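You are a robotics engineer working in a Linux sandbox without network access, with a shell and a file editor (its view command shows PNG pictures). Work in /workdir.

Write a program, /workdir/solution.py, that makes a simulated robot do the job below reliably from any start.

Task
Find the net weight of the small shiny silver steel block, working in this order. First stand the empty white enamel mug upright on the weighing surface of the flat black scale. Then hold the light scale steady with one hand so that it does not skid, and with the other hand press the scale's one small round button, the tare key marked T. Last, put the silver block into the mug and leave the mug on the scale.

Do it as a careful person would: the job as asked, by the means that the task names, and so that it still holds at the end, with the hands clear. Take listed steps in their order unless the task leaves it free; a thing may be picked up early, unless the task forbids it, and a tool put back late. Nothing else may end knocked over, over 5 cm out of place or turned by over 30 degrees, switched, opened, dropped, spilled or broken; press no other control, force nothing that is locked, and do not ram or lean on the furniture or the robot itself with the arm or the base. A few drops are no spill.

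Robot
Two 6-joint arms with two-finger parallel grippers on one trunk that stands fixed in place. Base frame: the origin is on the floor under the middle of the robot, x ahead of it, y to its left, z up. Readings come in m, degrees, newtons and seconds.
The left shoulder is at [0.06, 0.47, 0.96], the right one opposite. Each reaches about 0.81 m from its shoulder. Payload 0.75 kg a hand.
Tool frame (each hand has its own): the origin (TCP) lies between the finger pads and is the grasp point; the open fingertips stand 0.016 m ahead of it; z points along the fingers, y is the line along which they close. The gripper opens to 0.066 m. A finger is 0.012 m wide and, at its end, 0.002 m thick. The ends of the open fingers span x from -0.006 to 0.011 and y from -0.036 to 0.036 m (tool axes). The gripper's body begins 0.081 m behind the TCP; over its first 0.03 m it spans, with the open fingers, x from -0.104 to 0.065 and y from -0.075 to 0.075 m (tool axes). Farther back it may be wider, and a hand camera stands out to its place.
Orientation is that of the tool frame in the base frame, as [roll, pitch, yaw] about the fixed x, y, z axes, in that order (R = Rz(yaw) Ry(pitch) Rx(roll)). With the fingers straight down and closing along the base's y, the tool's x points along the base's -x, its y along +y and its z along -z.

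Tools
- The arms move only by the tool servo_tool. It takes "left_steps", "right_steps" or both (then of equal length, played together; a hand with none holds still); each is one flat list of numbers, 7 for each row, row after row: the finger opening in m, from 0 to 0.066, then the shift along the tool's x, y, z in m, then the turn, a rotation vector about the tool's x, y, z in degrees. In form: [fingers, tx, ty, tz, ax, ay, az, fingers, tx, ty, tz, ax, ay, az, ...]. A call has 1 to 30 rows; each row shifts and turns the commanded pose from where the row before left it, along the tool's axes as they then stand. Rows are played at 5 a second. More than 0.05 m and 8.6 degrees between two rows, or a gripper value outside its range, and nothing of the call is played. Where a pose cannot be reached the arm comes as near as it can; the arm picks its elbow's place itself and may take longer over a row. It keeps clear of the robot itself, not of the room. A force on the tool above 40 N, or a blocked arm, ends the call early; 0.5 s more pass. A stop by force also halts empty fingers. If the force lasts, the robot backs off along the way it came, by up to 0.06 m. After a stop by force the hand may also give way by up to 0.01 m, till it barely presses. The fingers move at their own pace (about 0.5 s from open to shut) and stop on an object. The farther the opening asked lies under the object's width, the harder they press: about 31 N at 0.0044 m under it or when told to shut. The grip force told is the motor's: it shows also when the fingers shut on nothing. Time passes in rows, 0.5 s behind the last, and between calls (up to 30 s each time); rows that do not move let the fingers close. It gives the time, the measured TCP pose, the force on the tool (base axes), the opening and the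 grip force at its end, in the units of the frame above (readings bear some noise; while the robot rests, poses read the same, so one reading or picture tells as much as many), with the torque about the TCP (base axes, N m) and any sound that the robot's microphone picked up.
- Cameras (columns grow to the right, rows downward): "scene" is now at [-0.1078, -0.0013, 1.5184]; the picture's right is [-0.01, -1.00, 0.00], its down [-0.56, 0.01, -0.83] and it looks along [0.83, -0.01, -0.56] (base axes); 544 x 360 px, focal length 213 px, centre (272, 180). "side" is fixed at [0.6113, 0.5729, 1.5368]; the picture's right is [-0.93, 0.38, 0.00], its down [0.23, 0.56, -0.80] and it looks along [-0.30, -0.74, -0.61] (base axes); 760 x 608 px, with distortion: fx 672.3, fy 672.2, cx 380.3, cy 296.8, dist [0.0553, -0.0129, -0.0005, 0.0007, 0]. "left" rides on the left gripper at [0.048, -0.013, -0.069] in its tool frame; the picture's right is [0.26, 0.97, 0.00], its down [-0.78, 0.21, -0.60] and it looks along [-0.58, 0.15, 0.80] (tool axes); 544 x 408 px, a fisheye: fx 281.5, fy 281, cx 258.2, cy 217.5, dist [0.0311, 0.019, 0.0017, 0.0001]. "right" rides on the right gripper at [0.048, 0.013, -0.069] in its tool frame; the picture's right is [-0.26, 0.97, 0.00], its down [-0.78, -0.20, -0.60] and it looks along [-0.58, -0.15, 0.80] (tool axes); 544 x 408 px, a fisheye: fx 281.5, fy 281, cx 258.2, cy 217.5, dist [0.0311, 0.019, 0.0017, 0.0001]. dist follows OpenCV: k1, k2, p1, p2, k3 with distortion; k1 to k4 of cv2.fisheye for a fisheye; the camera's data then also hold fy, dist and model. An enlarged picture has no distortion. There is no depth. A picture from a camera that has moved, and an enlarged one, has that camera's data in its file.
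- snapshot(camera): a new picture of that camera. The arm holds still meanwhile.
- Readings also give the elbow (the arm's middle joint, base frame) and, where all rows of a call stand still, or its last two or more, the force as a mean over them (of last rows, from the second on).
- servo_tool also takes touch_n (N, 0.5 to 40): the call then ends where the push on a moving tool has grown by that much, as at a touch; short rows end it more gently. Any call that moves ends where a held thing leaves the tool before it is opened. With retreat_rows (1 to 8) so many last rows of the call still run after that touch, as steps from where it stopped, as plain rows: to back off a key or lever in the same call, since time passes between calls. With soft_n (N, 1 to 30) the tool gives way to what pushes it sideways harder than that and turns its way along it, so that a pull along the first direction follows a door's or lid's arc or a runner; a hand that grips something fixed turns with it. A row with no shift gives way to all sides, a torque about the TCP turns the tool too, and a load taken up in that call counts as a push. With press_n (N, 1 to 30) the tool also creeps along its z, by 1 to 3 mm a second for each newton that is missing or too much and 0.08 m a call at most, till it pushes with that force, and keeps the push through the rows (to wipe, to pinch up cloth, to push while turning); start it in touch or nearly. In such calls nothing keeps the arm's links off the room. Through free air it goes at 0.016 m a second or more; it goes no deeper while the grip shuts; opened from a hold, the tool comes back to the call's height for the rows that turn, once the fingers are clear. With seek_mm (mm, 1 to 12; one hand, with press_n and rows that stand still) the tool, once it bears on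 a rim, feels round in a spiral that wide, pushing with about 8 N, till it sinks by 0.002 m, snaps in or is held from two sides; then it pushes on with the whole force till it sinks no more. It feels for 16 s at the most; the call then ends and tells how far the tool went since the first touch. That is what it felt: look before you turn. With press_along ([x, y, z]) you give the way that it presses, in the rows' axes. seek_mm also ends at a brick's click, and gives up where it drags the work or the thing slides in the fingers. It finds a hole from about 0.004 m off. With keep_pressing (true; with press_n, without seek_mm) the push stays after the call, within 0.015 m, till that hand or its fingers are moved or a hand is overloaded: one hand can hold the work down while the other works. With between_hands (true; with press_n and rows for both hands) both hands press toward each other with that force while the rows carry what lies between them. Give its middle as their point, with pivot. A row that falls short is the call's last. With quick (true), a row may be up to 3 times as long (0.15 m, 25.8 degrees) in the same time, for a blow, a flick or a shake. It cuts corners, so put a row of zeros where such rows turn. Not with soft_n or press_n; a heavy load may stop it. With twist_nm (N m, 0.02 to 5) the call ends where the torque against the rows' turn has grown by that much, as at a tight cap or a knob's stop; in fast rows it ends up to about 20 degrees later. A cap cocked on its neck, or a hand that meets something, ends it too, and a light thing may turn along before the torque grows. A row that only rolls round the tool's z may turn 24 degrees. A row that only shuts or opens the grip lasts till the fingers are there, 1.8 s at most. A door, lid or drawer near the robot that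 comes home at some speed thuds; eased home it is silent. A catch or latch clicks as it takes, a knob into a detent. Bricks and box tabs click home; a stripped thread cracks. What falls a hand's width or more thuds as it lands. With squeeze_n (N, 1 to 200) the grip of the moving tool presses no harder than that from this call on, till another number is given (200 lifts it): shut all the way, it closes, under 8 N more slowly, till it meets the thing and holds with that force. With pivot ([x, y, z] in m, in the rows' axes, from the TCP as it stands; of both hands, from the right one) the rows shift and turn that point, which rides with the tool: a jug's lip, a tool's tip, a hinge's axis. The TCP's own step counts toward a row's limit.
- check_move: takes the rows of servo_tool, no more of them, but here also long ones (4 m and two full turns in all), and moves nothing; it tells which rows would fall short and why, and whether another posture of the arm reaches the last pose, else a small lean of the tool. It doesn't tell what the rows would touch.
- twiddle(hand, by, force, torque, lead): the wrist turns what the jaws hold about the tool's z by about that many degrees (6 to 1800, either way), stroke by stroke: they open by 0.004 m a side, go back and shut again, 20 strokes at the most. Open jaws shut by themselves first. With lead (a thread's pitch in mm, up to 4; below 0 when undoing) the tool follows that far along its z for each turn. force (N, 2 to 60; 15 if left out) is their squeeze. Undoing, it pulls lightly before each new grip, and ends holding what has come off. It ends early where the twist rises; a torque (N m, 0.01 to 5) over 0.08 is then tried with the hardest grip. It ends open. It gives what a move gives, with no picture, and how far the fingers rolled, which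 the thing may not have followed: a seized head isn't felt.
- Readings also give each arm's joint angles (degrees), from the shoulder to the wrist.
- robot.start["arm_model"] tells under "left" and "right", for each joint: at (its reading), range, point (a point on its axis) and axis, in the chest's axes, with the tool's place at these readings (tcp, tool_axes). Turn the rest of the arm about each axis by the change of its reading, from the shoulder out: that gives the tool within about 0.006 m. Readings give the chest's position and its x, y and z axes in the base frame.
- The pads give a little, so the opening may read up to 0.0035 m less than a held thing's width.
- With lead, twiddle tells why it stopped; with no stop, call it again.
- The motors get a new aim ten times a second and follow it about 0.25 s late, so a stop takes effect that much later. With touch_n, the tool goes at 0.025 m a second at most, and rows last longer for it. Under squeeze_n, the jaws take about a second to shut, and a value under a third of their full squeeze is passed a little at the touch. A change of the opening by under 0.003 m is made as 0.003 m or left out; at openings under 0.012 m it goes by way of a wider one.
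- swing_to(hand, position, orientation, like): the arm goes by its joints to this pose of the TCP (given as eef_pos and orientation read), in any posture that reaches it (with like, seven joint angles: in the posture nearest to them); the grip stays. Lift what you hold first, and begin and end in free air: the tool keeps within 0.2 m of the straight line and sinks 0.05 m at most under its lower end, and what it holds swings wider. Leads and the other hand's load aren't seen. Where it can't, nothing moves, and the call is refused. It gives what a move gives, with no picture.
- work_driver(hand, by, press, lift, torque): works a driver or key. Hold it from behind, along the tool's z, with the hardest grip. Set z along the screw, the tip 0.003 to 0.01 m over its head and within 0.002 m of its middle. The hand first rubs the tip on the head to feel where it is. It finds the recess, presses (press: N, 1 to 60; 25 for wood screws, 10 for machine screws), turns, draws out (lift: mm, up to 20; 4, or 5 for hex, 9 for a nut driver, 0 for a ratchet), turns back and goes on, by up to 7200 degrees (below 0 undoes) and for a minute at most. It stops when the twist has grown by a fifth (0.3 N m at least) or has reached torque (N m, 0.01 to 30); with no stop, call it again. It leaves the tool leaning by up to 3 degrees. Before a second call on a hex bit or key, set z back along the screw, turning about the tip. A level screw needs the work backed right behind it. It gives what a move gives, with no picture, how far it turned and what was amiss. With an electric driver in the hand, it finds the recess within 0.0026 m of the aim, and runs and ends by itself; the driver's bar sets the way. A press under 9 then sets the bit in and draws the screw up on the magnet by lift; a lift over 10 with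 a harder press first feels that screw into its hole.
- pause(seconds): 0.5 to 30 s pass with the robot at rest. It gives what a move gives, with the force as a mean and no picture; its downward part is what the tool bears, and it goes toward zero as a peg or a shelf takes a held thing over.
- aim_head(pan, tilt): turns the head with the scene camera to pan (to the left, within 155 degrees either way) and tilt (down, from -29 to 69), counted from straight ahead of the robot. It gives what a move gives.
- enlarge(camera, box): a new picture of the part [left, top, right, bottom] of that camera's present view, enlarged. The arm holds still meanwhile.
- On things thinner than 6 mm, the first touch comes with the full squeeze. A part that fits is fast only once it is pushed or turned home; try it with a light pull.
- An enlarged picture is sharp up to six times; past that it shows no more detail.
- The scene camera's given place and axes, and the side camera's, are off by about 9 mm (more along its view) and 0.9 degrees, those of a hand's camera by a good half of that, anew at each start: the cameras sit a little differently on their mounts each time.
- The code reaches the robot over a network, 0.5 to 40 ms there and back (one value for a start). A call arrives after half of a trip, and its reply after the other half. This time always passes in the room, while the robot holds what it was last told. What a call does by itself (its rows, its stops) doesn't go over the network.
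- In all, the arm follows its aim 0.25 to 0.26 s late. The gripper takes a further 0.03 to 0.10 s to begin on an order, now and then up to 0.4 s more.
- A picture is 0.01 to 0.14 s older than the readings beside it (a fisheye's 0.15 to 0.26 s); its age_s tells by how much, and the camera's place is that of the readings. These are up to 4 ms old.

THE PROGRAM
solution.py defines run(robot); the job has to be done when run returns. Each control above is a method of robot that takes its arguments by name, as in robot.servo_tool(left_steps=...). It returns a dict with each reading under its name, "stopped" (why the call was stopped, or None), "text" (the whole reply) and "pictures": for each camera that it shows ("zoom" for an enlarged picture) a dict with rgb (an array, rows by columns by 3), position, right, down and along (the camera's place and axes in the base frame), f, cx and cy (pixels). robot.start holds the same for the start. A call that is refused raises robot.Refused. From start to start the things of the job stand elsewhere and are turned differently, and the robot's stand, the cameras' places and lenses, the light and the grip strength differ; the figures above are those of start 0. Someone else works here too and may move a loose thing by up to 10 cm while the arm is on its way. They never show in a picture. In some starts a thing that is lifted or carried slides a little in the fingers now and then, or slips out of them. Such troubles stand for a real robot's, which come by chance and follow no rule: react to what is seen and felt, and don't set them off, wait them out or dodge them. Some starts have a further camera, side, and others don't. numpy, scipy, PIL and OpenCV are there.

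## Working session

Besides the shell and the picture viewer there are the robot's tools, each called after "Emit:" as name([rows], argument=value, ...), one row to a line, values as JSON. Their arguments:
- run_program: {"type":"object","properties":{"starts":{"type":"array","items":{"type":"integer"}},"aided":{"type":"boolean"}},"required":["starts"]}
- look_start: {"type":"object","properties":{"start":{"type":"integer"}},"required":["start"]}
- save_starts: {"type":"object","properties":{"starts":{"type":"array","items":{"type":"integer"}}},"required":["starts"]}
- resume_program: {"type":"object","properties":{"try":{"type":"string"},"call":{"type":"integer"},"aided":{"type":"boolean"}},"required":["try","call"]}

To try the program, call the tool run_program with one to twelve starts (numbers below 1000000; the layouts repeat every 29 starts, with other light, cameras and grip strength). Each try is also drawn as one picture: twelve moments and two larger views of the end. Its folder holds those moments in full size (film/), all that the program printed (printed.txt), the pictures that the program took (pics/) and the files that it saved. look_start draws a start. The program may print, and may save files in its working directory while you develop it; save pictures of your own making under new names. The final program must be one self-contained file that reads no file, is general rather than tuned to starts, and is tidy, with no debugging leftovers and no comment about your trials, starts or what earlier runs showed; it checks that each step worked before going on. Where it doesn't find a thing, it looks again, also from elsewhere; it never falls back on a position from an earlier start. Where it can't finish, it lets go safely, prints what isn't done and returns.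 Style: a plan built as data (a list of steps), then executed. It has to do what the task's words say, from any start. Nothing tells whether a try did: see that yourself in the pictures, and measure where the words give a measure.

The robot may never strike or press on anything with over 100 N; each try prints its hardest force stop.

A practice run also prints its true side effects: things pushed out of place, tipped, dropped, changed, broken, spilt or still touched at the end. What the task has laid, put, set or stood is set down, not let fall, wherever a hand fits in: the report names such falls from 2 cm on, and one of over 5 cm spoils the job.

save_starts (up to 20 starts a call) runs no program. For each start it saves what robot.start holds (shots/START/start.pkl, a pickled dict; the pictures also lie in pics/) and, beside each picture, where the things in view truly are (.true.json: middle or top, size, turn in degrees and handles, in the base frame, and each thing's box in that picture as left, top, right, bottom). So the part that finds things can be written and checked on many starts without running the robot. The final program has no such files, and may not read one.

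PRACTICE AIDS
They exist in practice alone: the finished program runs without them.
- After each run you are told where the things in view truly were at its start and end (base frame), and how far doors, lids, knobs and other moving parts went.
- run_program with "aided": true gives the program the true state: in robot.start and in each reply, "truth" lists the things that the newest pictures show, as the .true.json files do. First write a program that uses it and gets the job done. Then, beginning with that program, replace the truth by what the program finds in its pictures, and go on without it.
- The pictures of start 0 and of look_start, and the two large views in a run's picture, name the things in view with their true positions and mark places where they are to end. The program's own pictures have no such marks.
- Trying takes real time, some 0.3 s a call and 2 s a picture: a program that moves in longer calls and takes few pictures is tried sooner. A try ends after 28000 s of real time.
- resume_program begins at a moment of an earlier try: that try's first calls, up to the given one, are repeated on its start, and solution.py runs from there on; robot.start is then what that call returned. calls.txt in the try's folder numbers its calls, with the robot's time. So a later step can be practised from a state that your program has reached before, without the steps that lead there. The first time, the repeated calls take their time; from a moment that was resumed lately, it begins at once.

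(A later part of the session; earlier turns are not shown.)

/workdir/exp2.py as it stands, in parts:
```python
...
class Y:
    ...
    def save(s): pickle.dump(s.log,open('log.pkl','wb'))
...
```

View /workdir/runs/034_start1021/film.png

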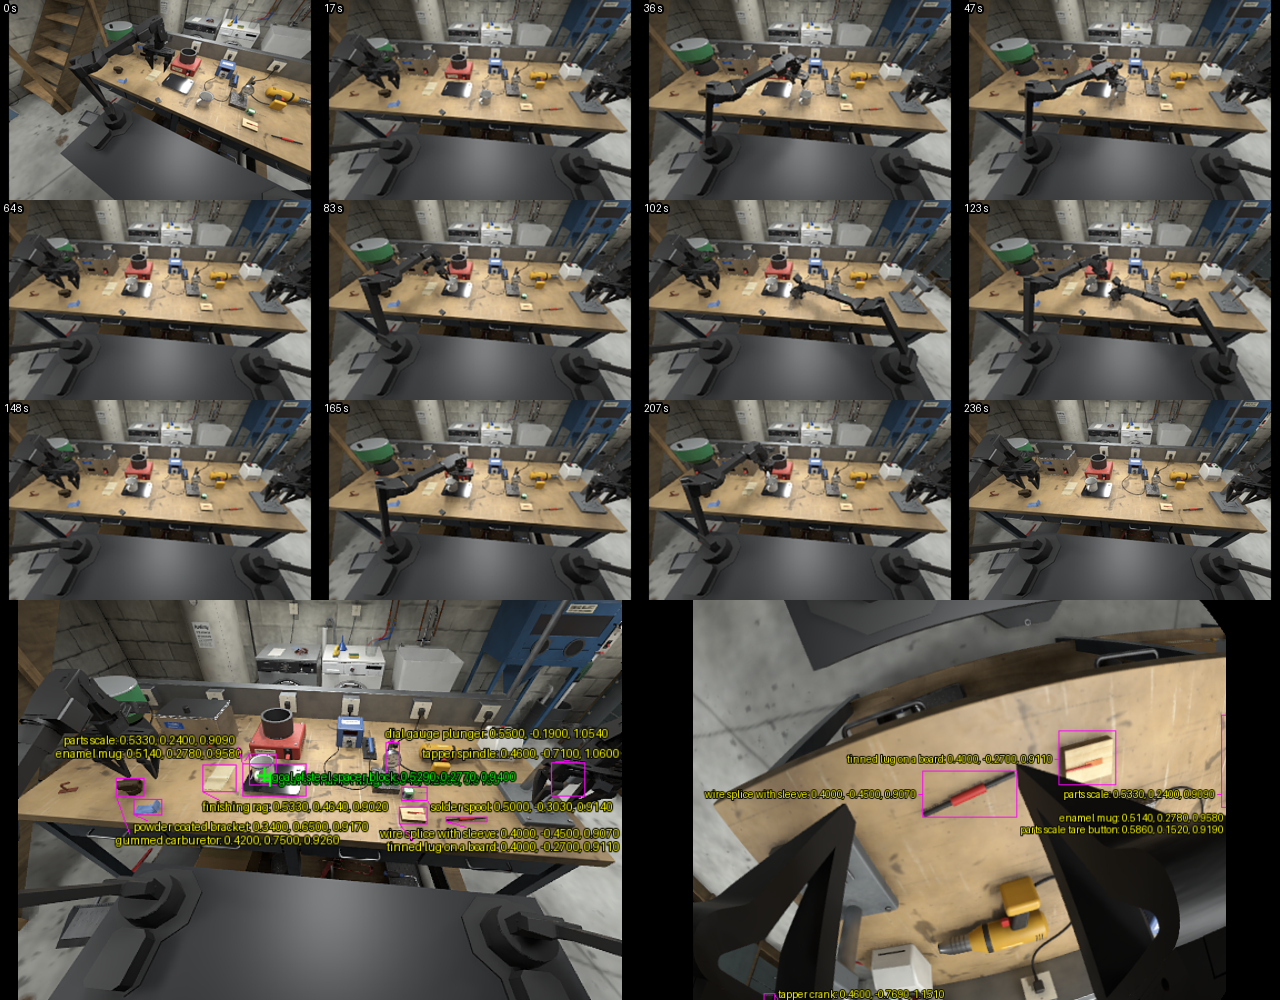

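```bash
cd /workdir && cat src/p4_job.py
```

```text
# --------------------------------------------------------------------------------------------- job

HEAD_AIMS = ((5, 46), (-20, 50), (30, 50))
SCALE_HOVER = 0.12
LIGHT_SQUEEZE = 2
FAIR_SIGHT = 35  # so many points of the mug's rim rule out a chance match

Load = namedtuple("Load", "name arm move origin")


class Job:
    """The steps of the job, and the looking and handling that they are made of."""

    def __init__(self, robot):
        self.robot, self.bench = robot, Bench()
        self.arms = [Arm(robot, side) for side in SHOULDERS]
        self.head_aim = self.overview = self.load = self.awkward = self.net_weight = None
        self.head_error, self.surveyed, self.poor_looks = Pose(), {}, []
        self.scale_checked = self.tared = self.block_lifted = self.block_released = False

    # Looking with the head.

    def turn_head(self, aim):
        if aim != self.head_aim:
            self.robot.aim_head(pan=aim[0], tilt=aim[1])
            self.head_aim, self.overview = aim, self.robot.snapshot(camera="scene")["pictures"]["scene"]

    def head_view(self, points):
        """An enlarged picture from the head that takes in the points."""
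        pixels = View(self.overview, self.head_error * camera_of(self.overview)).project(points)
        full = np.array(self.overview["rgb"].shape[1::-1])
        half = full / 2 * np.clip((np.ptp(pixels, axis=0) / full).max(), 1 / 6, 1)
        middle = np.clip((pixels.min(axis=0) + pixels.max(axis=0)) / 2, half, full - half)
        box = np.concatenate([middle - half, middle + half]).tolist()
        picture = self.robot.enlarge(camera="scene", box=box)["pictures"]["zoom"]
        return View(picture, self.head_error * camera_of(picture))

    def survey(self):
        """Finds the scale, the mug, the clutter and the block afresh, with the arms out of the way."""
        self.stand_back()
        self.head_error, self.surveyed = Pose(), {}
        for aim in HEAD_AIMS:
            self.turn_head(aim)
            view = self.head_view(WORK_MIDDLE + box_points([-0.2, -0.36, 0], [0.27, 0.36, 0]))
            if self.find_scale(view, WORK_MIDDLE, WORK_SPAN):
                self.head_error = view.camera * camera_of(view.lens).inverse()
                self.surveyed["scale"] = self.bench.poses["scale"].p
                break
        else:
            self.search("scale", self.find_scale)
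        if not self.find_mug(view, WORK_MIDDLE, WORK_SPAN):
            self.search("mug", self.find_mug)
        elif self.surveyed:
            self.surveyed["mug"] = self.bench.poses["mug"].p
        self.bench.map_clutter(self.bench.masked(view, "scale", "mug"))
        self.find_block_on_bench(view, WORK_MIDDLE, WORK_SPAN)

    def find_scale(self, view, middle, span):
        """Also sets the view's camera right by the scale lying level."""
        found = locate(view, SCALE, middle + UP * SCALE_SIZE[2], span, rise=0.015, lean=0.01)
        if found:
            seen = self.bench.right_way_round(view, found.pose)
            self.bench.poses["scale"] = level([*seen.p[:2], BENCH_Z + SCALE_SIZE[2]], seen.yaw)
            view.camera = self.bench.poses["scale"] * seen.inverse() * view.camera
        return bool(found)

    def find_mug(self, view, middle, span):
        """Seeks the mug on the scale, and then on the bench."""
        bench = self.bench
        for ground, allowed in ((bench.z + SCALE_SIZE[2], bench.on_scale), (bench.z, None)):
            found = locate(view, MUG, np.array([*middle[:2], ground + MUG_HEIGHT]), span, allowed=allowed)
            if found and found.count >= FAIR_SIGHT:
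                bench.poses["mug"] = with_handle(view, found.pose.p, bench.poses.get("mug"))
                return True
        return False

    def find_block(self, view, middle, span):
        return self.find_block_on_bench(view, middle, span) or self.find_block_on_scale(view)

    def find_block_on_bench(self, view, middle, span):
        bench = self.bench

        def allowed(places):
            grey = np.abs(view.at("warm", places)) < 0.16
            return grey & ~bench.on_scale(places) & (bench.clutter_gap(places) > 0.015)

        rest = bench.masked(view, "mug", "scale")
        return self.match_block(rest, BLOCKS_ON_BENCH, [*middle[:2], bench.z], span, allowed)

    def find_block_on_scale(self, view):
        scale, rest = self.bench.poses["scale"], self.bench.masked(view, "mug")
        rest.hide(scale(SCALE.edges[1].points))
        return self.match_block(rest, BLOCKS_ON_SCALE, scale.p, (0.13, 0.13), self.bench.on_scale)

    def match_block(self, view, kinds, ground, span, allowed):
        """Seeks the block flat or on a side, but not at spots where a hand has looked thrice in vain."""
        self.bench.poses.pop("block", None)
        for kind in kinds:
            found = locate(view, kind, ground + UP * kind.size[2], span, allowed=allowed)
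            if found and found.share > 0.8 and len(self.poor_places(found.pose.p)) < 3:
                self.bench.poses["block"], self.bench.kinds["block"] = level(found.pose.p, found.pose.yaw), kind
                return True
        return False

    def check_stayed(self, name):
        """Looks past the arms and the load whether someone has moved a thing since the survey."""
        if name in self.surveyed:
            view = self.head_view(self.surveyed[name] + 0.2 * CORNERS)
            outlines = [points for arm in self.arms if not arm.parked for points in arm.shape(arm.pose, arm.width)]
            for points in outlines + self.load_outlines():
                view.hide(points + self.surveyed["scale"] - self.bench.poses["scale"].p)
            self.check_place(view, name, self.surveyed[name])

    def check_place(self, view, name, known):
        found = locate(view, self.bench.kinds[name], known, (0.11, 0.11))
        if found and found.count >= FAIR_SIGHT and apart(found.pose.p, known) > 0.022:
            raise Setback(f"the {name} has been moved")

    def weigh(self):
        """The grams that the display shows to the head or else to a hand; None if neither can read it."""
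        bench, display = self.bench, self.bench.poses["scale"](SCALE_DISPLAY)
        arm = self.nearest_arm(display)

        def read(view):
            return read_display(bench.masked(view, "mug"), bench.poses["scale"]) if view else None

        grams = read(self.head_view(display + box_points(-0.04, [0.04] * 3)))
        for _ in range(3):
            if grams is not None:
                break
            self.look_from_above(arm, display, 0.17)
            grams = read(self.measure(arm, "scale"))
            if grams is None:
                self.poor_looks.append((display, arm.camera.p))
        return grams

    # Looking with a hand.

    def poor_places(self, target):
        """The places from which a camera has looked at this spot in vain."""
        return [place for spot, place in self.poor_looks if apart(spot, target) < 0.025]

    def look_from_above(self, arm, target, distance):
        pose = plan_view(self.bench, arm, target, distance, self.poor_places(target))
        if pose is None:
            raise Setback(f"the {arm.side} hand can't get a view of its work")
        arm.travel(pose, WIDE)

    def search(self, name, find):
        """Looks for a thing from above, spot by spot."""
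        for x, y in ((0.42, 0.1), (0.6, 0.15), (0.45, 0.3), (0.42, -0.12), (0.58, -0.12)):
            arm, spot = self.arms[int(y < 0)], np.array([x, y, BENCH_Z])
            self.stand_back(but=arm)
            self.look_from_above(arm, spot, 0.25)
            if find(arm.view(), spot, (0.16, 0.16)):
                return
        raise Setback(f"the {name} was not found")

    def measure(self, arm, name):
        """Measures the scale, if it shows, and the named thing with the hand's camera; returns the view or None."""
        view, other = arm.view(), self.other(arm)
        outlines = [] if other.parked else map(other.pose, (*finger_points(other.width), HAND_BODIES[other.side]))
        for points in (*outlines, *self.load_outlines()):
            view.hide(points)
        scale_seen = self.measure_scale(arm, view, name == "scale")
        if scale_seen if name == "scale" else self.measure_thing(view, name, scale_seen):
            return view
        self.poor_looks.append((self.bench.poses[name].p, arm.camera.p))
        return None

    def measure_thing(self, view, name, scale_seen):
        bench = self.bench
        known, kind, rise = bench.poses[name], bench.kinds[name], 0.004
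        if scale_seen:
            known = level([*known.p[:2], bench.ground(known.p) + kind.size[2]], known.yaw)
            rise = 0.001 + 0.01 * apart(known.p, bench.poses["scale"].p)
        found = relocate(view, kind, known, rise, 0.003)
        if found:
            bench.poses[name] = level(found.pose.p, (known if name == "mug" else found.pose).yaw)
        return bool(found)

    def measure_scale(self, arm, view, needed):
        """The scale lies level, so a good sight of it also tells how the hand truly leans."""
        bench, known = self.bench, self.bench.poses["scale"]
        clear = bench.masked(view, "mug")
        bench.hide_overhang(clear)
        found = relocate(clear, SCALE, known, 0.004, arm.lean_doubt())
        if found and found.count > 0.55 * len(SCALE.edges[0].points):
            found = fit(clear, SCALE.edges, bench.right_way_round(clear, found.pose), [0.02] * 3 + [0.1] * 3, (5, 3, 3))
            arm.learn_lean(found, found.pose.yaw + np.sin(2 * (known.yaw - found.pose.yaw)) / 2)
            found = found._replace(pose=arm.camera * view.camera.inverse() * found.pose)
            view.camera = clear.camera = arm.camera
        elif not (found and needed):
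            return False
        spread = [0.01, 0.01, 0.004, 0.001, 0.001, 0.02]
        scale = fit(clear, SCALE.edges, level(found.pose.p, found.pose.yaw), spread, (8, 5, 3)).pose
        bench.shift(scale.p - known.p)
        bench.poses["scale"] = level(scale.p, scale.yaw)
        return True

    def inspect(self, arm, name):
        self.look_from_above(arm, self.bench.poses[name].p, 0.22 if name == "scale" else 0.17)
        view = self.measure(arm, name)
        if not view:
            raise Setback(f"the {name} is not where it was")
        if name == "mug":
            self.bench.poses["mug"] = with_handle(view, self.bench.poses["mug"].p, self.bench.poses["mug"])
        return view

    def close_in(self, arm, name, relative, hover=HOVER):
        """Hovers near a pose that is given in a thing's frame, and returns that pose as measured from there."""
        arm.travel(backed_off(self.bench.poses[name] * relative, hover), None if self.load else WIDE)
        return self.measure_goal(arm, name, relative)

    def close_in_on_scale(self, arm, relative):
        """Looks first from above the mug's height, then from as low as the camera's sight is not grazing."""
        goal = self.close_in(arm, "scale", relative, SCALE_HOVER)
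        hover = HOVER + max(0.115 - backed_off(relative, HOVER)(arm.mount.pose.p)[2], 0)
        if hover < SCALE_HOVER - 0.025:
            arm.nudge(backed_off(goal, hover), pace=0.02)
            goal = self.measure_goal(arm, "scale", relative)
        return goal

    def measure_goal(self, arm, name, relative):
        """If the thing was missed from here before and yet found in the same spot, the earlier measure stands."""
        known = self.bench.poses[name]
        blind = any(apart(place, arm.camera.p) < 0.025 for place in self.poor_places(known.p))
        view = self.measure(arm, name)
        if not (view or blind):
            raise Setback(f"the {name} is not where it was")
        goal, mug = self.bench.poses[name] * relative, self.bench.poses["mug"].p
        if apart(goal.p, known(relative.p)) > 0.025:
            raise Setback(f"the {name} has been moved")
        if name == "scale" and view and angle_between(unit(view.camera.p - mug), UP) < 70 * DEG:
            self.check_place(view, "mug", mug)
        if name != "mug":
            self.check_stayed("mug")
        return goal

    # Handling.

    def pick(self, name, move):
        arm = move.arm
        goal = self.close_in(arm, name, move.grip)
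        arm.grip(move.opening)
        if arm.approach(goal) > 0.005:
            raise Setback(f"the fingers met something on their way to the {name}")
        arm.grip(0)
        self.load = Load(name, arm, move, goal)
        self.check_load()

    def check_load(self):
        name, arm, move, _ = self.load
        if not -0.0045 < arm.width - move.width < 0.008:
            raise Setback(f"the {name} is not well in the fingers")

    def load_outlines(self):
        if not self.load:
            return []
        name, arm, move, _ = self.load
        size = self.bench.kinds[name].size
        return [(arm.pose * move.grip.inverse())(box_points(-size / [2, 2, 1] - 0.004, size * [0.5, 0.5, 0] + 0.004))]

    def low_way(self, start, goal):
        """Stations that take the load from start to above the goal, a little higher than the scale."""
        name, arm, move, _ = self.load
        height = self.bench.z + 0.045 + self.bench.kinds[name].size[2] + move.grip.p[2]
        start, end = (pose.shifted(UP * (height - pose.p[2])) for pose in (start, goal))
        return [start, *arm.between(start, end, 0.02)[::-4][::-1]]

    def deliver(self):
        """Takes the load to its goal and stands it there."""
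        name, arm, move, origin = self.load
        goal = self.bench.poses["scale"] * move.goal
        for station in self.low_way(origin, goal):
            arm.nudge(station, pace=0.02)
            self.check_load()
        self.check_stayed("scale")
        self.set_down(goal)
        self.bench.poses[name] = goal * move.grip.inverse()

    def put_back(self):
        """Stands the load where it came from; the mug, which may hang askew, is kept low on the way."""
        name, arm, _, origin = self.load
        if apart(arm.pose.p, origin.p) > 0.015:
            if name == "mug":
                for station in self.low_way(arm.pose, origin):
                    arm.nudge(station, pace=0.02)
            else:
                arm.travel(backed_off(origin, 0.02), pace=0.02)
        self.set_down(origin)

    def set_down(self, goal):
        arm = self.load.arm
        arm.approach(goal.shifted(-0.002 * UP), stages=(0.025, 0.015, 0))
        self.load = None
        arm.let_go()

    def choose_arm(self, name, plan, destination, bearable):
        """The arm that is to move a thing. If that is hard for both, one first brings it within the other's reach."""
        move = min((plan(self.bench, arm) for arm in self.arms), key=lambda m: m.cost)
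        taker = self.nearest_arm(destination)
        giver = self.other(taker)
        cost = np.inf if name == self.awkward else move.cost
        if cost < bearable or plan_hand_over(self.bench, giver, name, taker).cost + bearable / 3 >= cost:
            return move.arm if move.cost < np.inf else taker
        self.stand_back(but=giver)
        self.inspect(giver, "scale")
        self.inspect(giver, name)
        self.pick(name, feasible(plan_hand_over(self.bench, giver, name, taker), f"the {name} is out of reach"))
        self.deliver()
        return taker

    def fetch(self, name, plan, destination, bearable):
        """Picks a thing up by the grip that the plan for its way needs."""
        arm = self.choose_arm(name, plan, destination, bearable)
        self.stand_back(but=arm)
        self.inspect(arm, "scale")
        self.inspect(arm, name)
        move = plan(self.bench, arm)
        self.awkward = name if move.cost == np.inf else None
        self.pick(name, feasible(move, f"the {name} can't be brought to its place"))

    def other(self, arm):
        return self.arms[arm is self.arms[0]]

    def nearest_arm(self, place):
        return min(self.arms, key=lambda arm: apart(arm.shoulder, place))

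    def stand_back(self, but=None):
        """Lets go of everything, with what is still held put back where it came from, and parks the arms."""
        if self.load and self.load.arm.width > 0.0005:
            self.put_back()
        self.load = None
        for arm in self.arms:
            if arm is not but:
                if arm.squeeze != FULL_SQUEEZE or arm.width > arm.opening + 0.002:
                    arm.let_go()
                arm.park()

    # The steps.

    def scale_in_reach(self):
        return self.scale_checked or max(way_into_reach(self.bench, arm)[0] for arm in self.arms) < -0.012

    def bring_scale(self):
        """Pushes the scale a little way over if it is too far for one of the hands."""
        bench = self.bench
        arm = self.nearest_arm(bench.poses["scale"].p)
        self.inspect(arm, "scale")
        if way_into_reach(bench, self.other(arm))[0] > 0:
            push = plan_push(bench, arm, self.other(arm))
            if push.cost < np.inf:
                start = self.close_in_on_scale(arm, push.start)
                arm.grip(0)
                arm.approach(start)
                self.scale_checked = True
                for part in (0.3, 0.55, 0.8, 1, 0.6):
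                    arm.nudge(start.shifted(part * bench.poses["scale"].R @ push.way), pace=0.005)
        self.scale_checked = True

    def mug_stands(self):
        off = self.bench.poses["scale"].inverse()(self.bench.poses["mug"].p) - SCALE_PAN
        return np.abs(off[:2]).max() < 0.028

    def stand_mug(self):
        self.fetch("mug", plan_mug_to_pan, self.bench.poses["scale"](SCALE_PAN), bearable=4)
        self.tared = self.tared and self.block_released
        self.deliver()

    def is_tared(self):
        return self.tared

    def tare(self):
        """Each hand errs in its own way, so each goes by the place where it has itself seen the scale."""
        bench, places = self.bench, {}
        near = self.nearest_arm(bench.poses["scale"].p)
        for arm in (self.other(near), near):
            self.stand_back(but=arm)
            self.inspect(arm, "scale")
            places[arm] = bench.poses["scale"].p
        plan = min((plan_tare(bench, arm, self.other(arm)) for arm in self.arms), key=lambda p: p.cost)
        self.scale_checked = plan.cost < np.inf
        holder, presser = feasible(plan, "the two hands can't both reach the scale").holder, plan.presser
        self.stand_back(but=holder)
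        bench.shift(places[holder] - bench.poses["scale"].p)
        self.begin_hold(plan)
        bench.shift(places[presser] - bench.poses["scale"].p)
        key = self.close_in_on_scale(presser, plan.press)
        presser.grip(0)
        if presser.approach(key.shifted(0.01 * UP), stages=(0.018, 0.005, 0)) > 0.005:
            raise Setback("the hand met something on its way to the key")
        if plan.pinched:
            holder.grip(0, LIGHT_SQUEEZE)
        self.check_hold(plan)
        clicked = presser.press(key, 0.02, until_click=True)
        presser.nudge(key.shifted(0.015 * UP))
        self.check_hold(plan)
        if plan.pinched:
            holder.grip(WIDE)
        presser.park()
        self.survey()
        grams = self.weigh()
        self.tared = clicked if grams is None else abs(grams) <= 1
        if not self.tared:
            raise Setback(f"the display shows {grams} g" if clicked else "the key did not click")

    def begin_hold(self, plan):
        """Presses the fingertips on the scale's margin, or sets the open fingers astride its corner."""
        holder = plan.holder
        hold = self.close_in_on_scale(holder, plan.hold)
        if plan.pinched:
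            if holder.approach(hold) > 0.005:
                raise Setback("the fingers met something on their way to the scale's corner")
            holder.settle()
        else:
            holder.grip(0)
            if holder.approach(hold.shifted(0.005 * UP), stages=(0.02, 0.006, 0)) > 0.005:
                raise Setback("the fingers met something on their way to the scale")
            holder.press(hold, 0.009)

    def check_hold(self, plan):
        holder = plan.holder
        holder.take(self.robot.pause(seconds=0.5))
        if not (0.02 < holder.width < WIDE - 0.003 if plan.pinched else holder.bearing_on > 0.004):
            raise Setback("the fingers don't hold the scale")

    def block_is_in(self):
        """The block is in the mug if it was let go there, or is seen nowhere on the scale, and weighs on it."""
        bench = self.bench
        if not self.block_lifted:
            return False
        self.net_weight = self.weigh()
        if self.net_weight is None:
            return self.block_released
        if self.net_weight > 50 and not self.block_released:
            return not self.find_block_on_scale(self.inspect(self.nearest_arm(bench.poses["mug"].p), "mug"))
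        return self.net_weight > 50

    def put_block(self):
        bench, self.block_released = self.bench, False
        if "block" not in bench.poses or self.poor_places(bench.poses["block"].p):
            self.search("block", self.find_block)
        self.fetch("block", plan_block_to_mug, bench.poses["mug"].p, bearable=12)
        _, arm, move, _ = self.load
        self.block_lifted = True
        goal = self.close_in(arm, "mug", move.goal, hover=MUG_HOVER)
        self.check_load()
        if arm.approach(goal, stages=(0.055, 0.03, 0.01, 0)) > 0.015:
            raise Setback("the block did not go into the mug")
        self.check_load()
        self.load = None
        arm.grip(arm.width + RELEASE_PLAY)
        self.block_released = True
        arm.go(backed_off(arm.aim, 0.03), pace=0.01)


def feasible(plan, trouble):
    if plan.cost == np.inf:
        raise Setback(trouble)
    return plan


Step = namedtuple("Step", "words do done tries")

PLAN = [
    Step("have the scale within reach of both hands", Job.bring_scale, Job.scale_in_reach, 3),
    Step("stand the mug on the scale", Job.stand_mug, Job.mug_stands, 9),
    Step("hold the scale and press its tare key", Job.tare, Job.is_tared, 6),
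    Step("put the block into the mug", Job.put_block, Job.block_is_in, 9),
]


def run(robot):
    """Looks at the bench, takes the first step of the plan that is not done, and looks again."""
    job, tried, left = Job(robot), Counter(), PLAN
    for _ in range(sum(step.tries for step in PLAN)):
        try:
            job.survey()
            left = list(dropwhile(lambda step: step.done(job), PLAN))
            if not left or tried[left[0]] == left[0].tries:
                break
            tried[left[0]] += 1
            left[0].do(job)
        except (Setback, robot.Refused) as trouble:
            print(f"Trying to {left[0].words}: {trouble}")
    try:
        job.stand_back()
    except (Setback, robot.Refused) as trouble:
        print(f"Standing back: {trouble}")
    if left:
        print("Not done:", "; ".join(step.words for step in left))
    elif job.net_weight is None:
        print("Done; the display could not be read.")
    else:
        print(f"Done; the display shows a net weight of {job.net_weight} g.")
```

```bash
cd /workdir && cat mont.py; python - <<'E'
from PIL import Image
d='runs/034_start1021/pics/'
names=['134_zoom','139_left','143_left','189_zoom','193_left']
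ims=[Image.open(d+n+'.png').convert('RGB') for n in names]
W=1632;H=816
m=Image.new('RGB',(W,H))
for i,im in enumerate(ims):
    m.paste(im.resize((544,int(544*im.height/im.width))),((i%3)*544,(i//3)*408))
m.save('/tmp/b.png')
E
grep -n "def read_display" -B45 -A60 src/p1_vision.py
```

```text
import sys
from PIL import Image, ImageDraw
def mont(files,out,cols=3,scale=1,labels=None):
    ims=[Image.open(f).convert('RGB') if isinstance(f,str) else Image.fromarray(f) for f in files]
    if scale!=1: ims=[im.resize((int(im.width*scale),int(im.height*scale)),Image.LANCZOS) for im in ims]
    w=max(i.width for i in ims); h=max(i.height for i in ims)
    W=Image.new('RGB',(w*min(cols,len(ims)),h*((len(ims)+cols-1)//cols)))
    for i,im in enumerate(ims):
        l=labels[i] if labels else (files[i].split('/')[-1] if isinstance(files[i],str) else str(i))
        ImageDraw.Draw(im).text((4,4),str(l),fill=(255,255,0),stroke_width=1,stroke_fill=(0,0,0))
        W.paste(im,(w*(i%cols),h*(i//cols)))
    W.save(out)
if __name__=='__main__': mont(sys.argv[3:],sys.argv[1],int(sys.argv[2]))
301-            fits.append(found)
302-    return max(fits, key=lambda f: f.share * f.count, default=None)
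303-
304-
305-def locate(view, kind, middle, span, rise=0.002, lean=0.0, allowed=None):
306-    """Seeks a thing, turned any way, whose top lies around middle; rise and lean are the doubts about the camera."""
307-    poses, tilt = likely_poses(view, kind, middle, span, kind.yaws, allowed), kind.tilt + lean
308-    return best_fit(view, kind, poses, [0.02, 0.02, rise, tilt, tilt, 0.1])
309-
310-
311-def relocate(view, kind, known, rise, lean):
312-    """Seeks a thing near its known pose."""
313-    yaws, tilt = known.yaw + kind.yaws[:3] - kind.yaws[:3].mean(), kind.tilt + lean
314-    poses = [known, *likely_poses(view, kind, known.p, (0.035, 0.035), yaws)]
315-    return best_fit(view, kind, poses, [0.02, 0.02, rise, tilt, tilt, 0.02 + tilt])
316-
317-
318-def display_evidence(view, scale):
319-    """How much the picture speaks for the display lying where this pose puts it; a dark spot speaks against it."""
320-    edge = SCALE.edges[1]
321-    dark = np.mean(view.at("light", scale(edge.points - 0.003 * edge.outward)[None]) < 0.28)
322-    found = fit(view, [edge], scale, [0.002, 0.002, 1e-4, 1e-3, 1e-3, 0.01], (6, 3))
323-    return (1 - dark) * (found.count / len(edge.points)) ** 2 - 0.5 * dark
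324-
325-
326-FONT = """
327-.+###+. .+##+.. .+###+. .+###+. ...+#+. +####+. .+###+. +#####+ .+###+. .+###+. ....... .+#++#+
328-+##+##+ +###+.. +#++##+ +#++##+ ..+###. +#+++.. +##++#+ .+++##+ +#+.+#+ +#++##+ ....... +#+.+#+
329-+#+.+#+ ++##+.. ++..+#+ ++..+#+ ..####. +#+.... +#+..+. ....#+. +#+.+#+ +#..+#+ ....... +#..+#+
330-+#+.+#+ ..+#+.. ...+##. ..++#+. .+#+##. +####+. +#+##+. ...+#+. .+###+. +#+.+#+ ....... +#..+#+
331-+#+.+#+ ..+#+.. ..+##+. ..+##+. +#++##. +#++##+ +##+##+ ..+#+.. .####+. +#####+ .+++++. +#+.+#+
332-+#+.+#+ ..+#+.. .+##+.. ...+##+ ##++##+ ....+#+ +#+..#+ ..+#+.. +#..+#+ .++++#+ .+###+. .##+##+
333-+#+.+#+ ..+#+.. +##.... ++..+#+ +#####+ ++..+#+ +#+.+#+ ..##... +#..+#+ .+..+#+ ....... ..+++#+
334-.#####. ++###++ +##++++ +##+##+ ...+##. +##+##. +##+##+ .+#+... +##+##+ +##+##. ....... .++.+#.
335-.++#+.. +#####+ +#####+ .+###+. ....++. .+##+.. .+###+. .+#+... .+###+. .+##+.. ....... .+###+.
336-"""
337-FONT_DOTS = np.array([[".+#".index(dot) for dot in word] for word in FONT.split()]).reshape(9, 12, 7)
338-GLYPHS = dict(zip("0123456789-g", FONT_DOTS.swapaxes(0, 1)))
339-
340-
341-def standardised(cells):
342-    flat = cells.reshape(len(cells), -1)
343-    return unit(flat - flat.mean(axis=1, keepdims=True))
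344-
345-
346:def read_display(view, scale):
347-    """The grams on the display, by the centred line of glyphs that fits it best; None if none fits well."""
348-    frame = fit(view, SCALE.edges[1:], scale, [0.003, 0.003, 0.001, 0.005, 0.005, 0.02], (8, 5, 3))
349-    rows, columns = lattice(np.linspace(0.34, -0.34, 18), np.linspace(-0.465, 0.465, 14)).T.swapaxes(1, 2)
350-    shifts = box_points([-0.001, -0.001, 0], [0.001, 0.001, 0], (5, 5, 1))[:, None, None]
351-    lines = []
352-    for form in ("0 g", "00 g", "000 g", "0000 g", "-0 g", "-00 g", "-000 g"):
353-        widths = np.array([{"0": 0.556, "-": 0.333, " ": 0.278, "g": 0.611}[sign] for sign in form])
354-        size, text, matches = min(0.0216, 0.0518 / widths.sum()), "", []
355-        for sign, width, middle in zip(form, widths, np.cumsum(widths) - widths / 2 - widths.sum() / 2):
356-            if sign != " ":
357-                cell = size * np.dstack([middle + width * columns, rows + (-0.085 if sign == "g" else 0.097), 0 * rows])
358-                ink = -view.at("light", frame.pose(SCALE_DISPLAY + cell + shifts).reshape(len(shifts), -1, 3))
359-                names = "0123456789" if sign == "0" else sign
360-                dots, glyphs = ink.reshape(-1, 9, 2, 7, 2).mean(axis=(2, 4)), np.array([GLYPHS[n] for n in names])
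361-                match = np.nan_to_num(standardised(dots) @ standardised(glyphs).T).max(axis=0)
362-                text += names[match.argmax()]
363-                matches.append(match.max())
364-        lines.append((min(matches), text))
365-    match, text = max(lines)
366-    return int(text[:-1]) if match > 0.65 else None
367-
368-
369-def mark_bench(view):
370-    """Adds two maps to a view from above: the bare top and the bulky things on it. What was hidden counts as bare."""
371-    maps = view.maps
372-    ground = WORK_MIDDLE + lattice(np.arange(-0.12, 0.15, 0.01), np.arange(-0.35, 0.35, 0.01), [0])[:, :, 0]
373-    warm, red, light = (np.nanmedian(view.at(name, ground)) for name in ("warm", "red", "light"))
374-    wood = (maps["warm"] > 0.55 * warm) & (np.abs(maps["red"] - red / warm * maps["warm"]) < 0.12)
375-    wood &= maps["light"] > 0.4 * light
376-    outlines = cv2.findContours(wood.astype(np.uint8), cv2.RETR_EXTERNAL, cv2.CHAIN_APPROX_SIMPLE)[0]
377-    outline = max(outlines, key=cv2.contourArea)
378-    top = cv2.erode(cv2.fillConvexPoly(np.zeros(wood.shape, np.uint8), cv2.convexHull(outline), 1), np.ones((7, 7)))
379-    bare = wood | ((top > 0) & (maps["clear"] == 0))
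380-    foreign = cv2.morphologyEx(top * ~bare, cv2.MORPH_OPEN, np.ones((5, 5)))
381-    _, labels, stats, _ = cv2.connectedComponentsWithStats(foreign)
382-    small = view.project(WORK_MIDDLE + box_points(0, [0.06, 0.06, 0.02]))
383-    small_area = cv2.contourArea(cv2.convexHull(small.astype(np.float32)))
384-    maps["bare"], maps["clear"] = bare.astype(np.float32), np.ones_like(maps["clear"])
385-    maps["bulky"] = (foreign * (stats[labels, cv2.CC_STAT_AREA] > small_area)).astype(np.float32)
386-
387-
388-def with_handle(view, rim, known):
389-    """The mug's pose, turned to where the handle shows whiter than both its sides; in doubt, as it is known."""
390-    bearings = np.arange(0, 360, 3) * DEG
391-    arch = np.column_stack([[0.052, 0.058, 0.064, 0.069, 0.072], np.zeros(5), [-0.012, -0.012, -0.015, -0.021, -0.028]])
392-
393-    def whiteness(aside):
394-        points = [level(rim, b)(arch + [0, aside, 0]) for b in bearings]
395-        return view.at("light", points) - view.at("warm", points)
396-
397-    contrast = np.minimum(*(whiteness(0.003 * side) - whiteness(0.011 * side) for side in (1, -1)))
398-    score = gaussian_filter1d(np.nan_to_num(np.clip(contrast, -0.05, 0.25)).mean(axis=1), 1, mode="wrap")
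399-    if known:
400-        score += 0.09 * np.exp(4 * (np.cos(bearings - known.yaw) - 1))
401-    return level(rim, bearings[score.argmax()])
402-
403-
404-def finger_edge(opening):
405-    """The silhouette of both fingers' ends for the hand's own camera, in the tool frame."""
406-    lines = []
```

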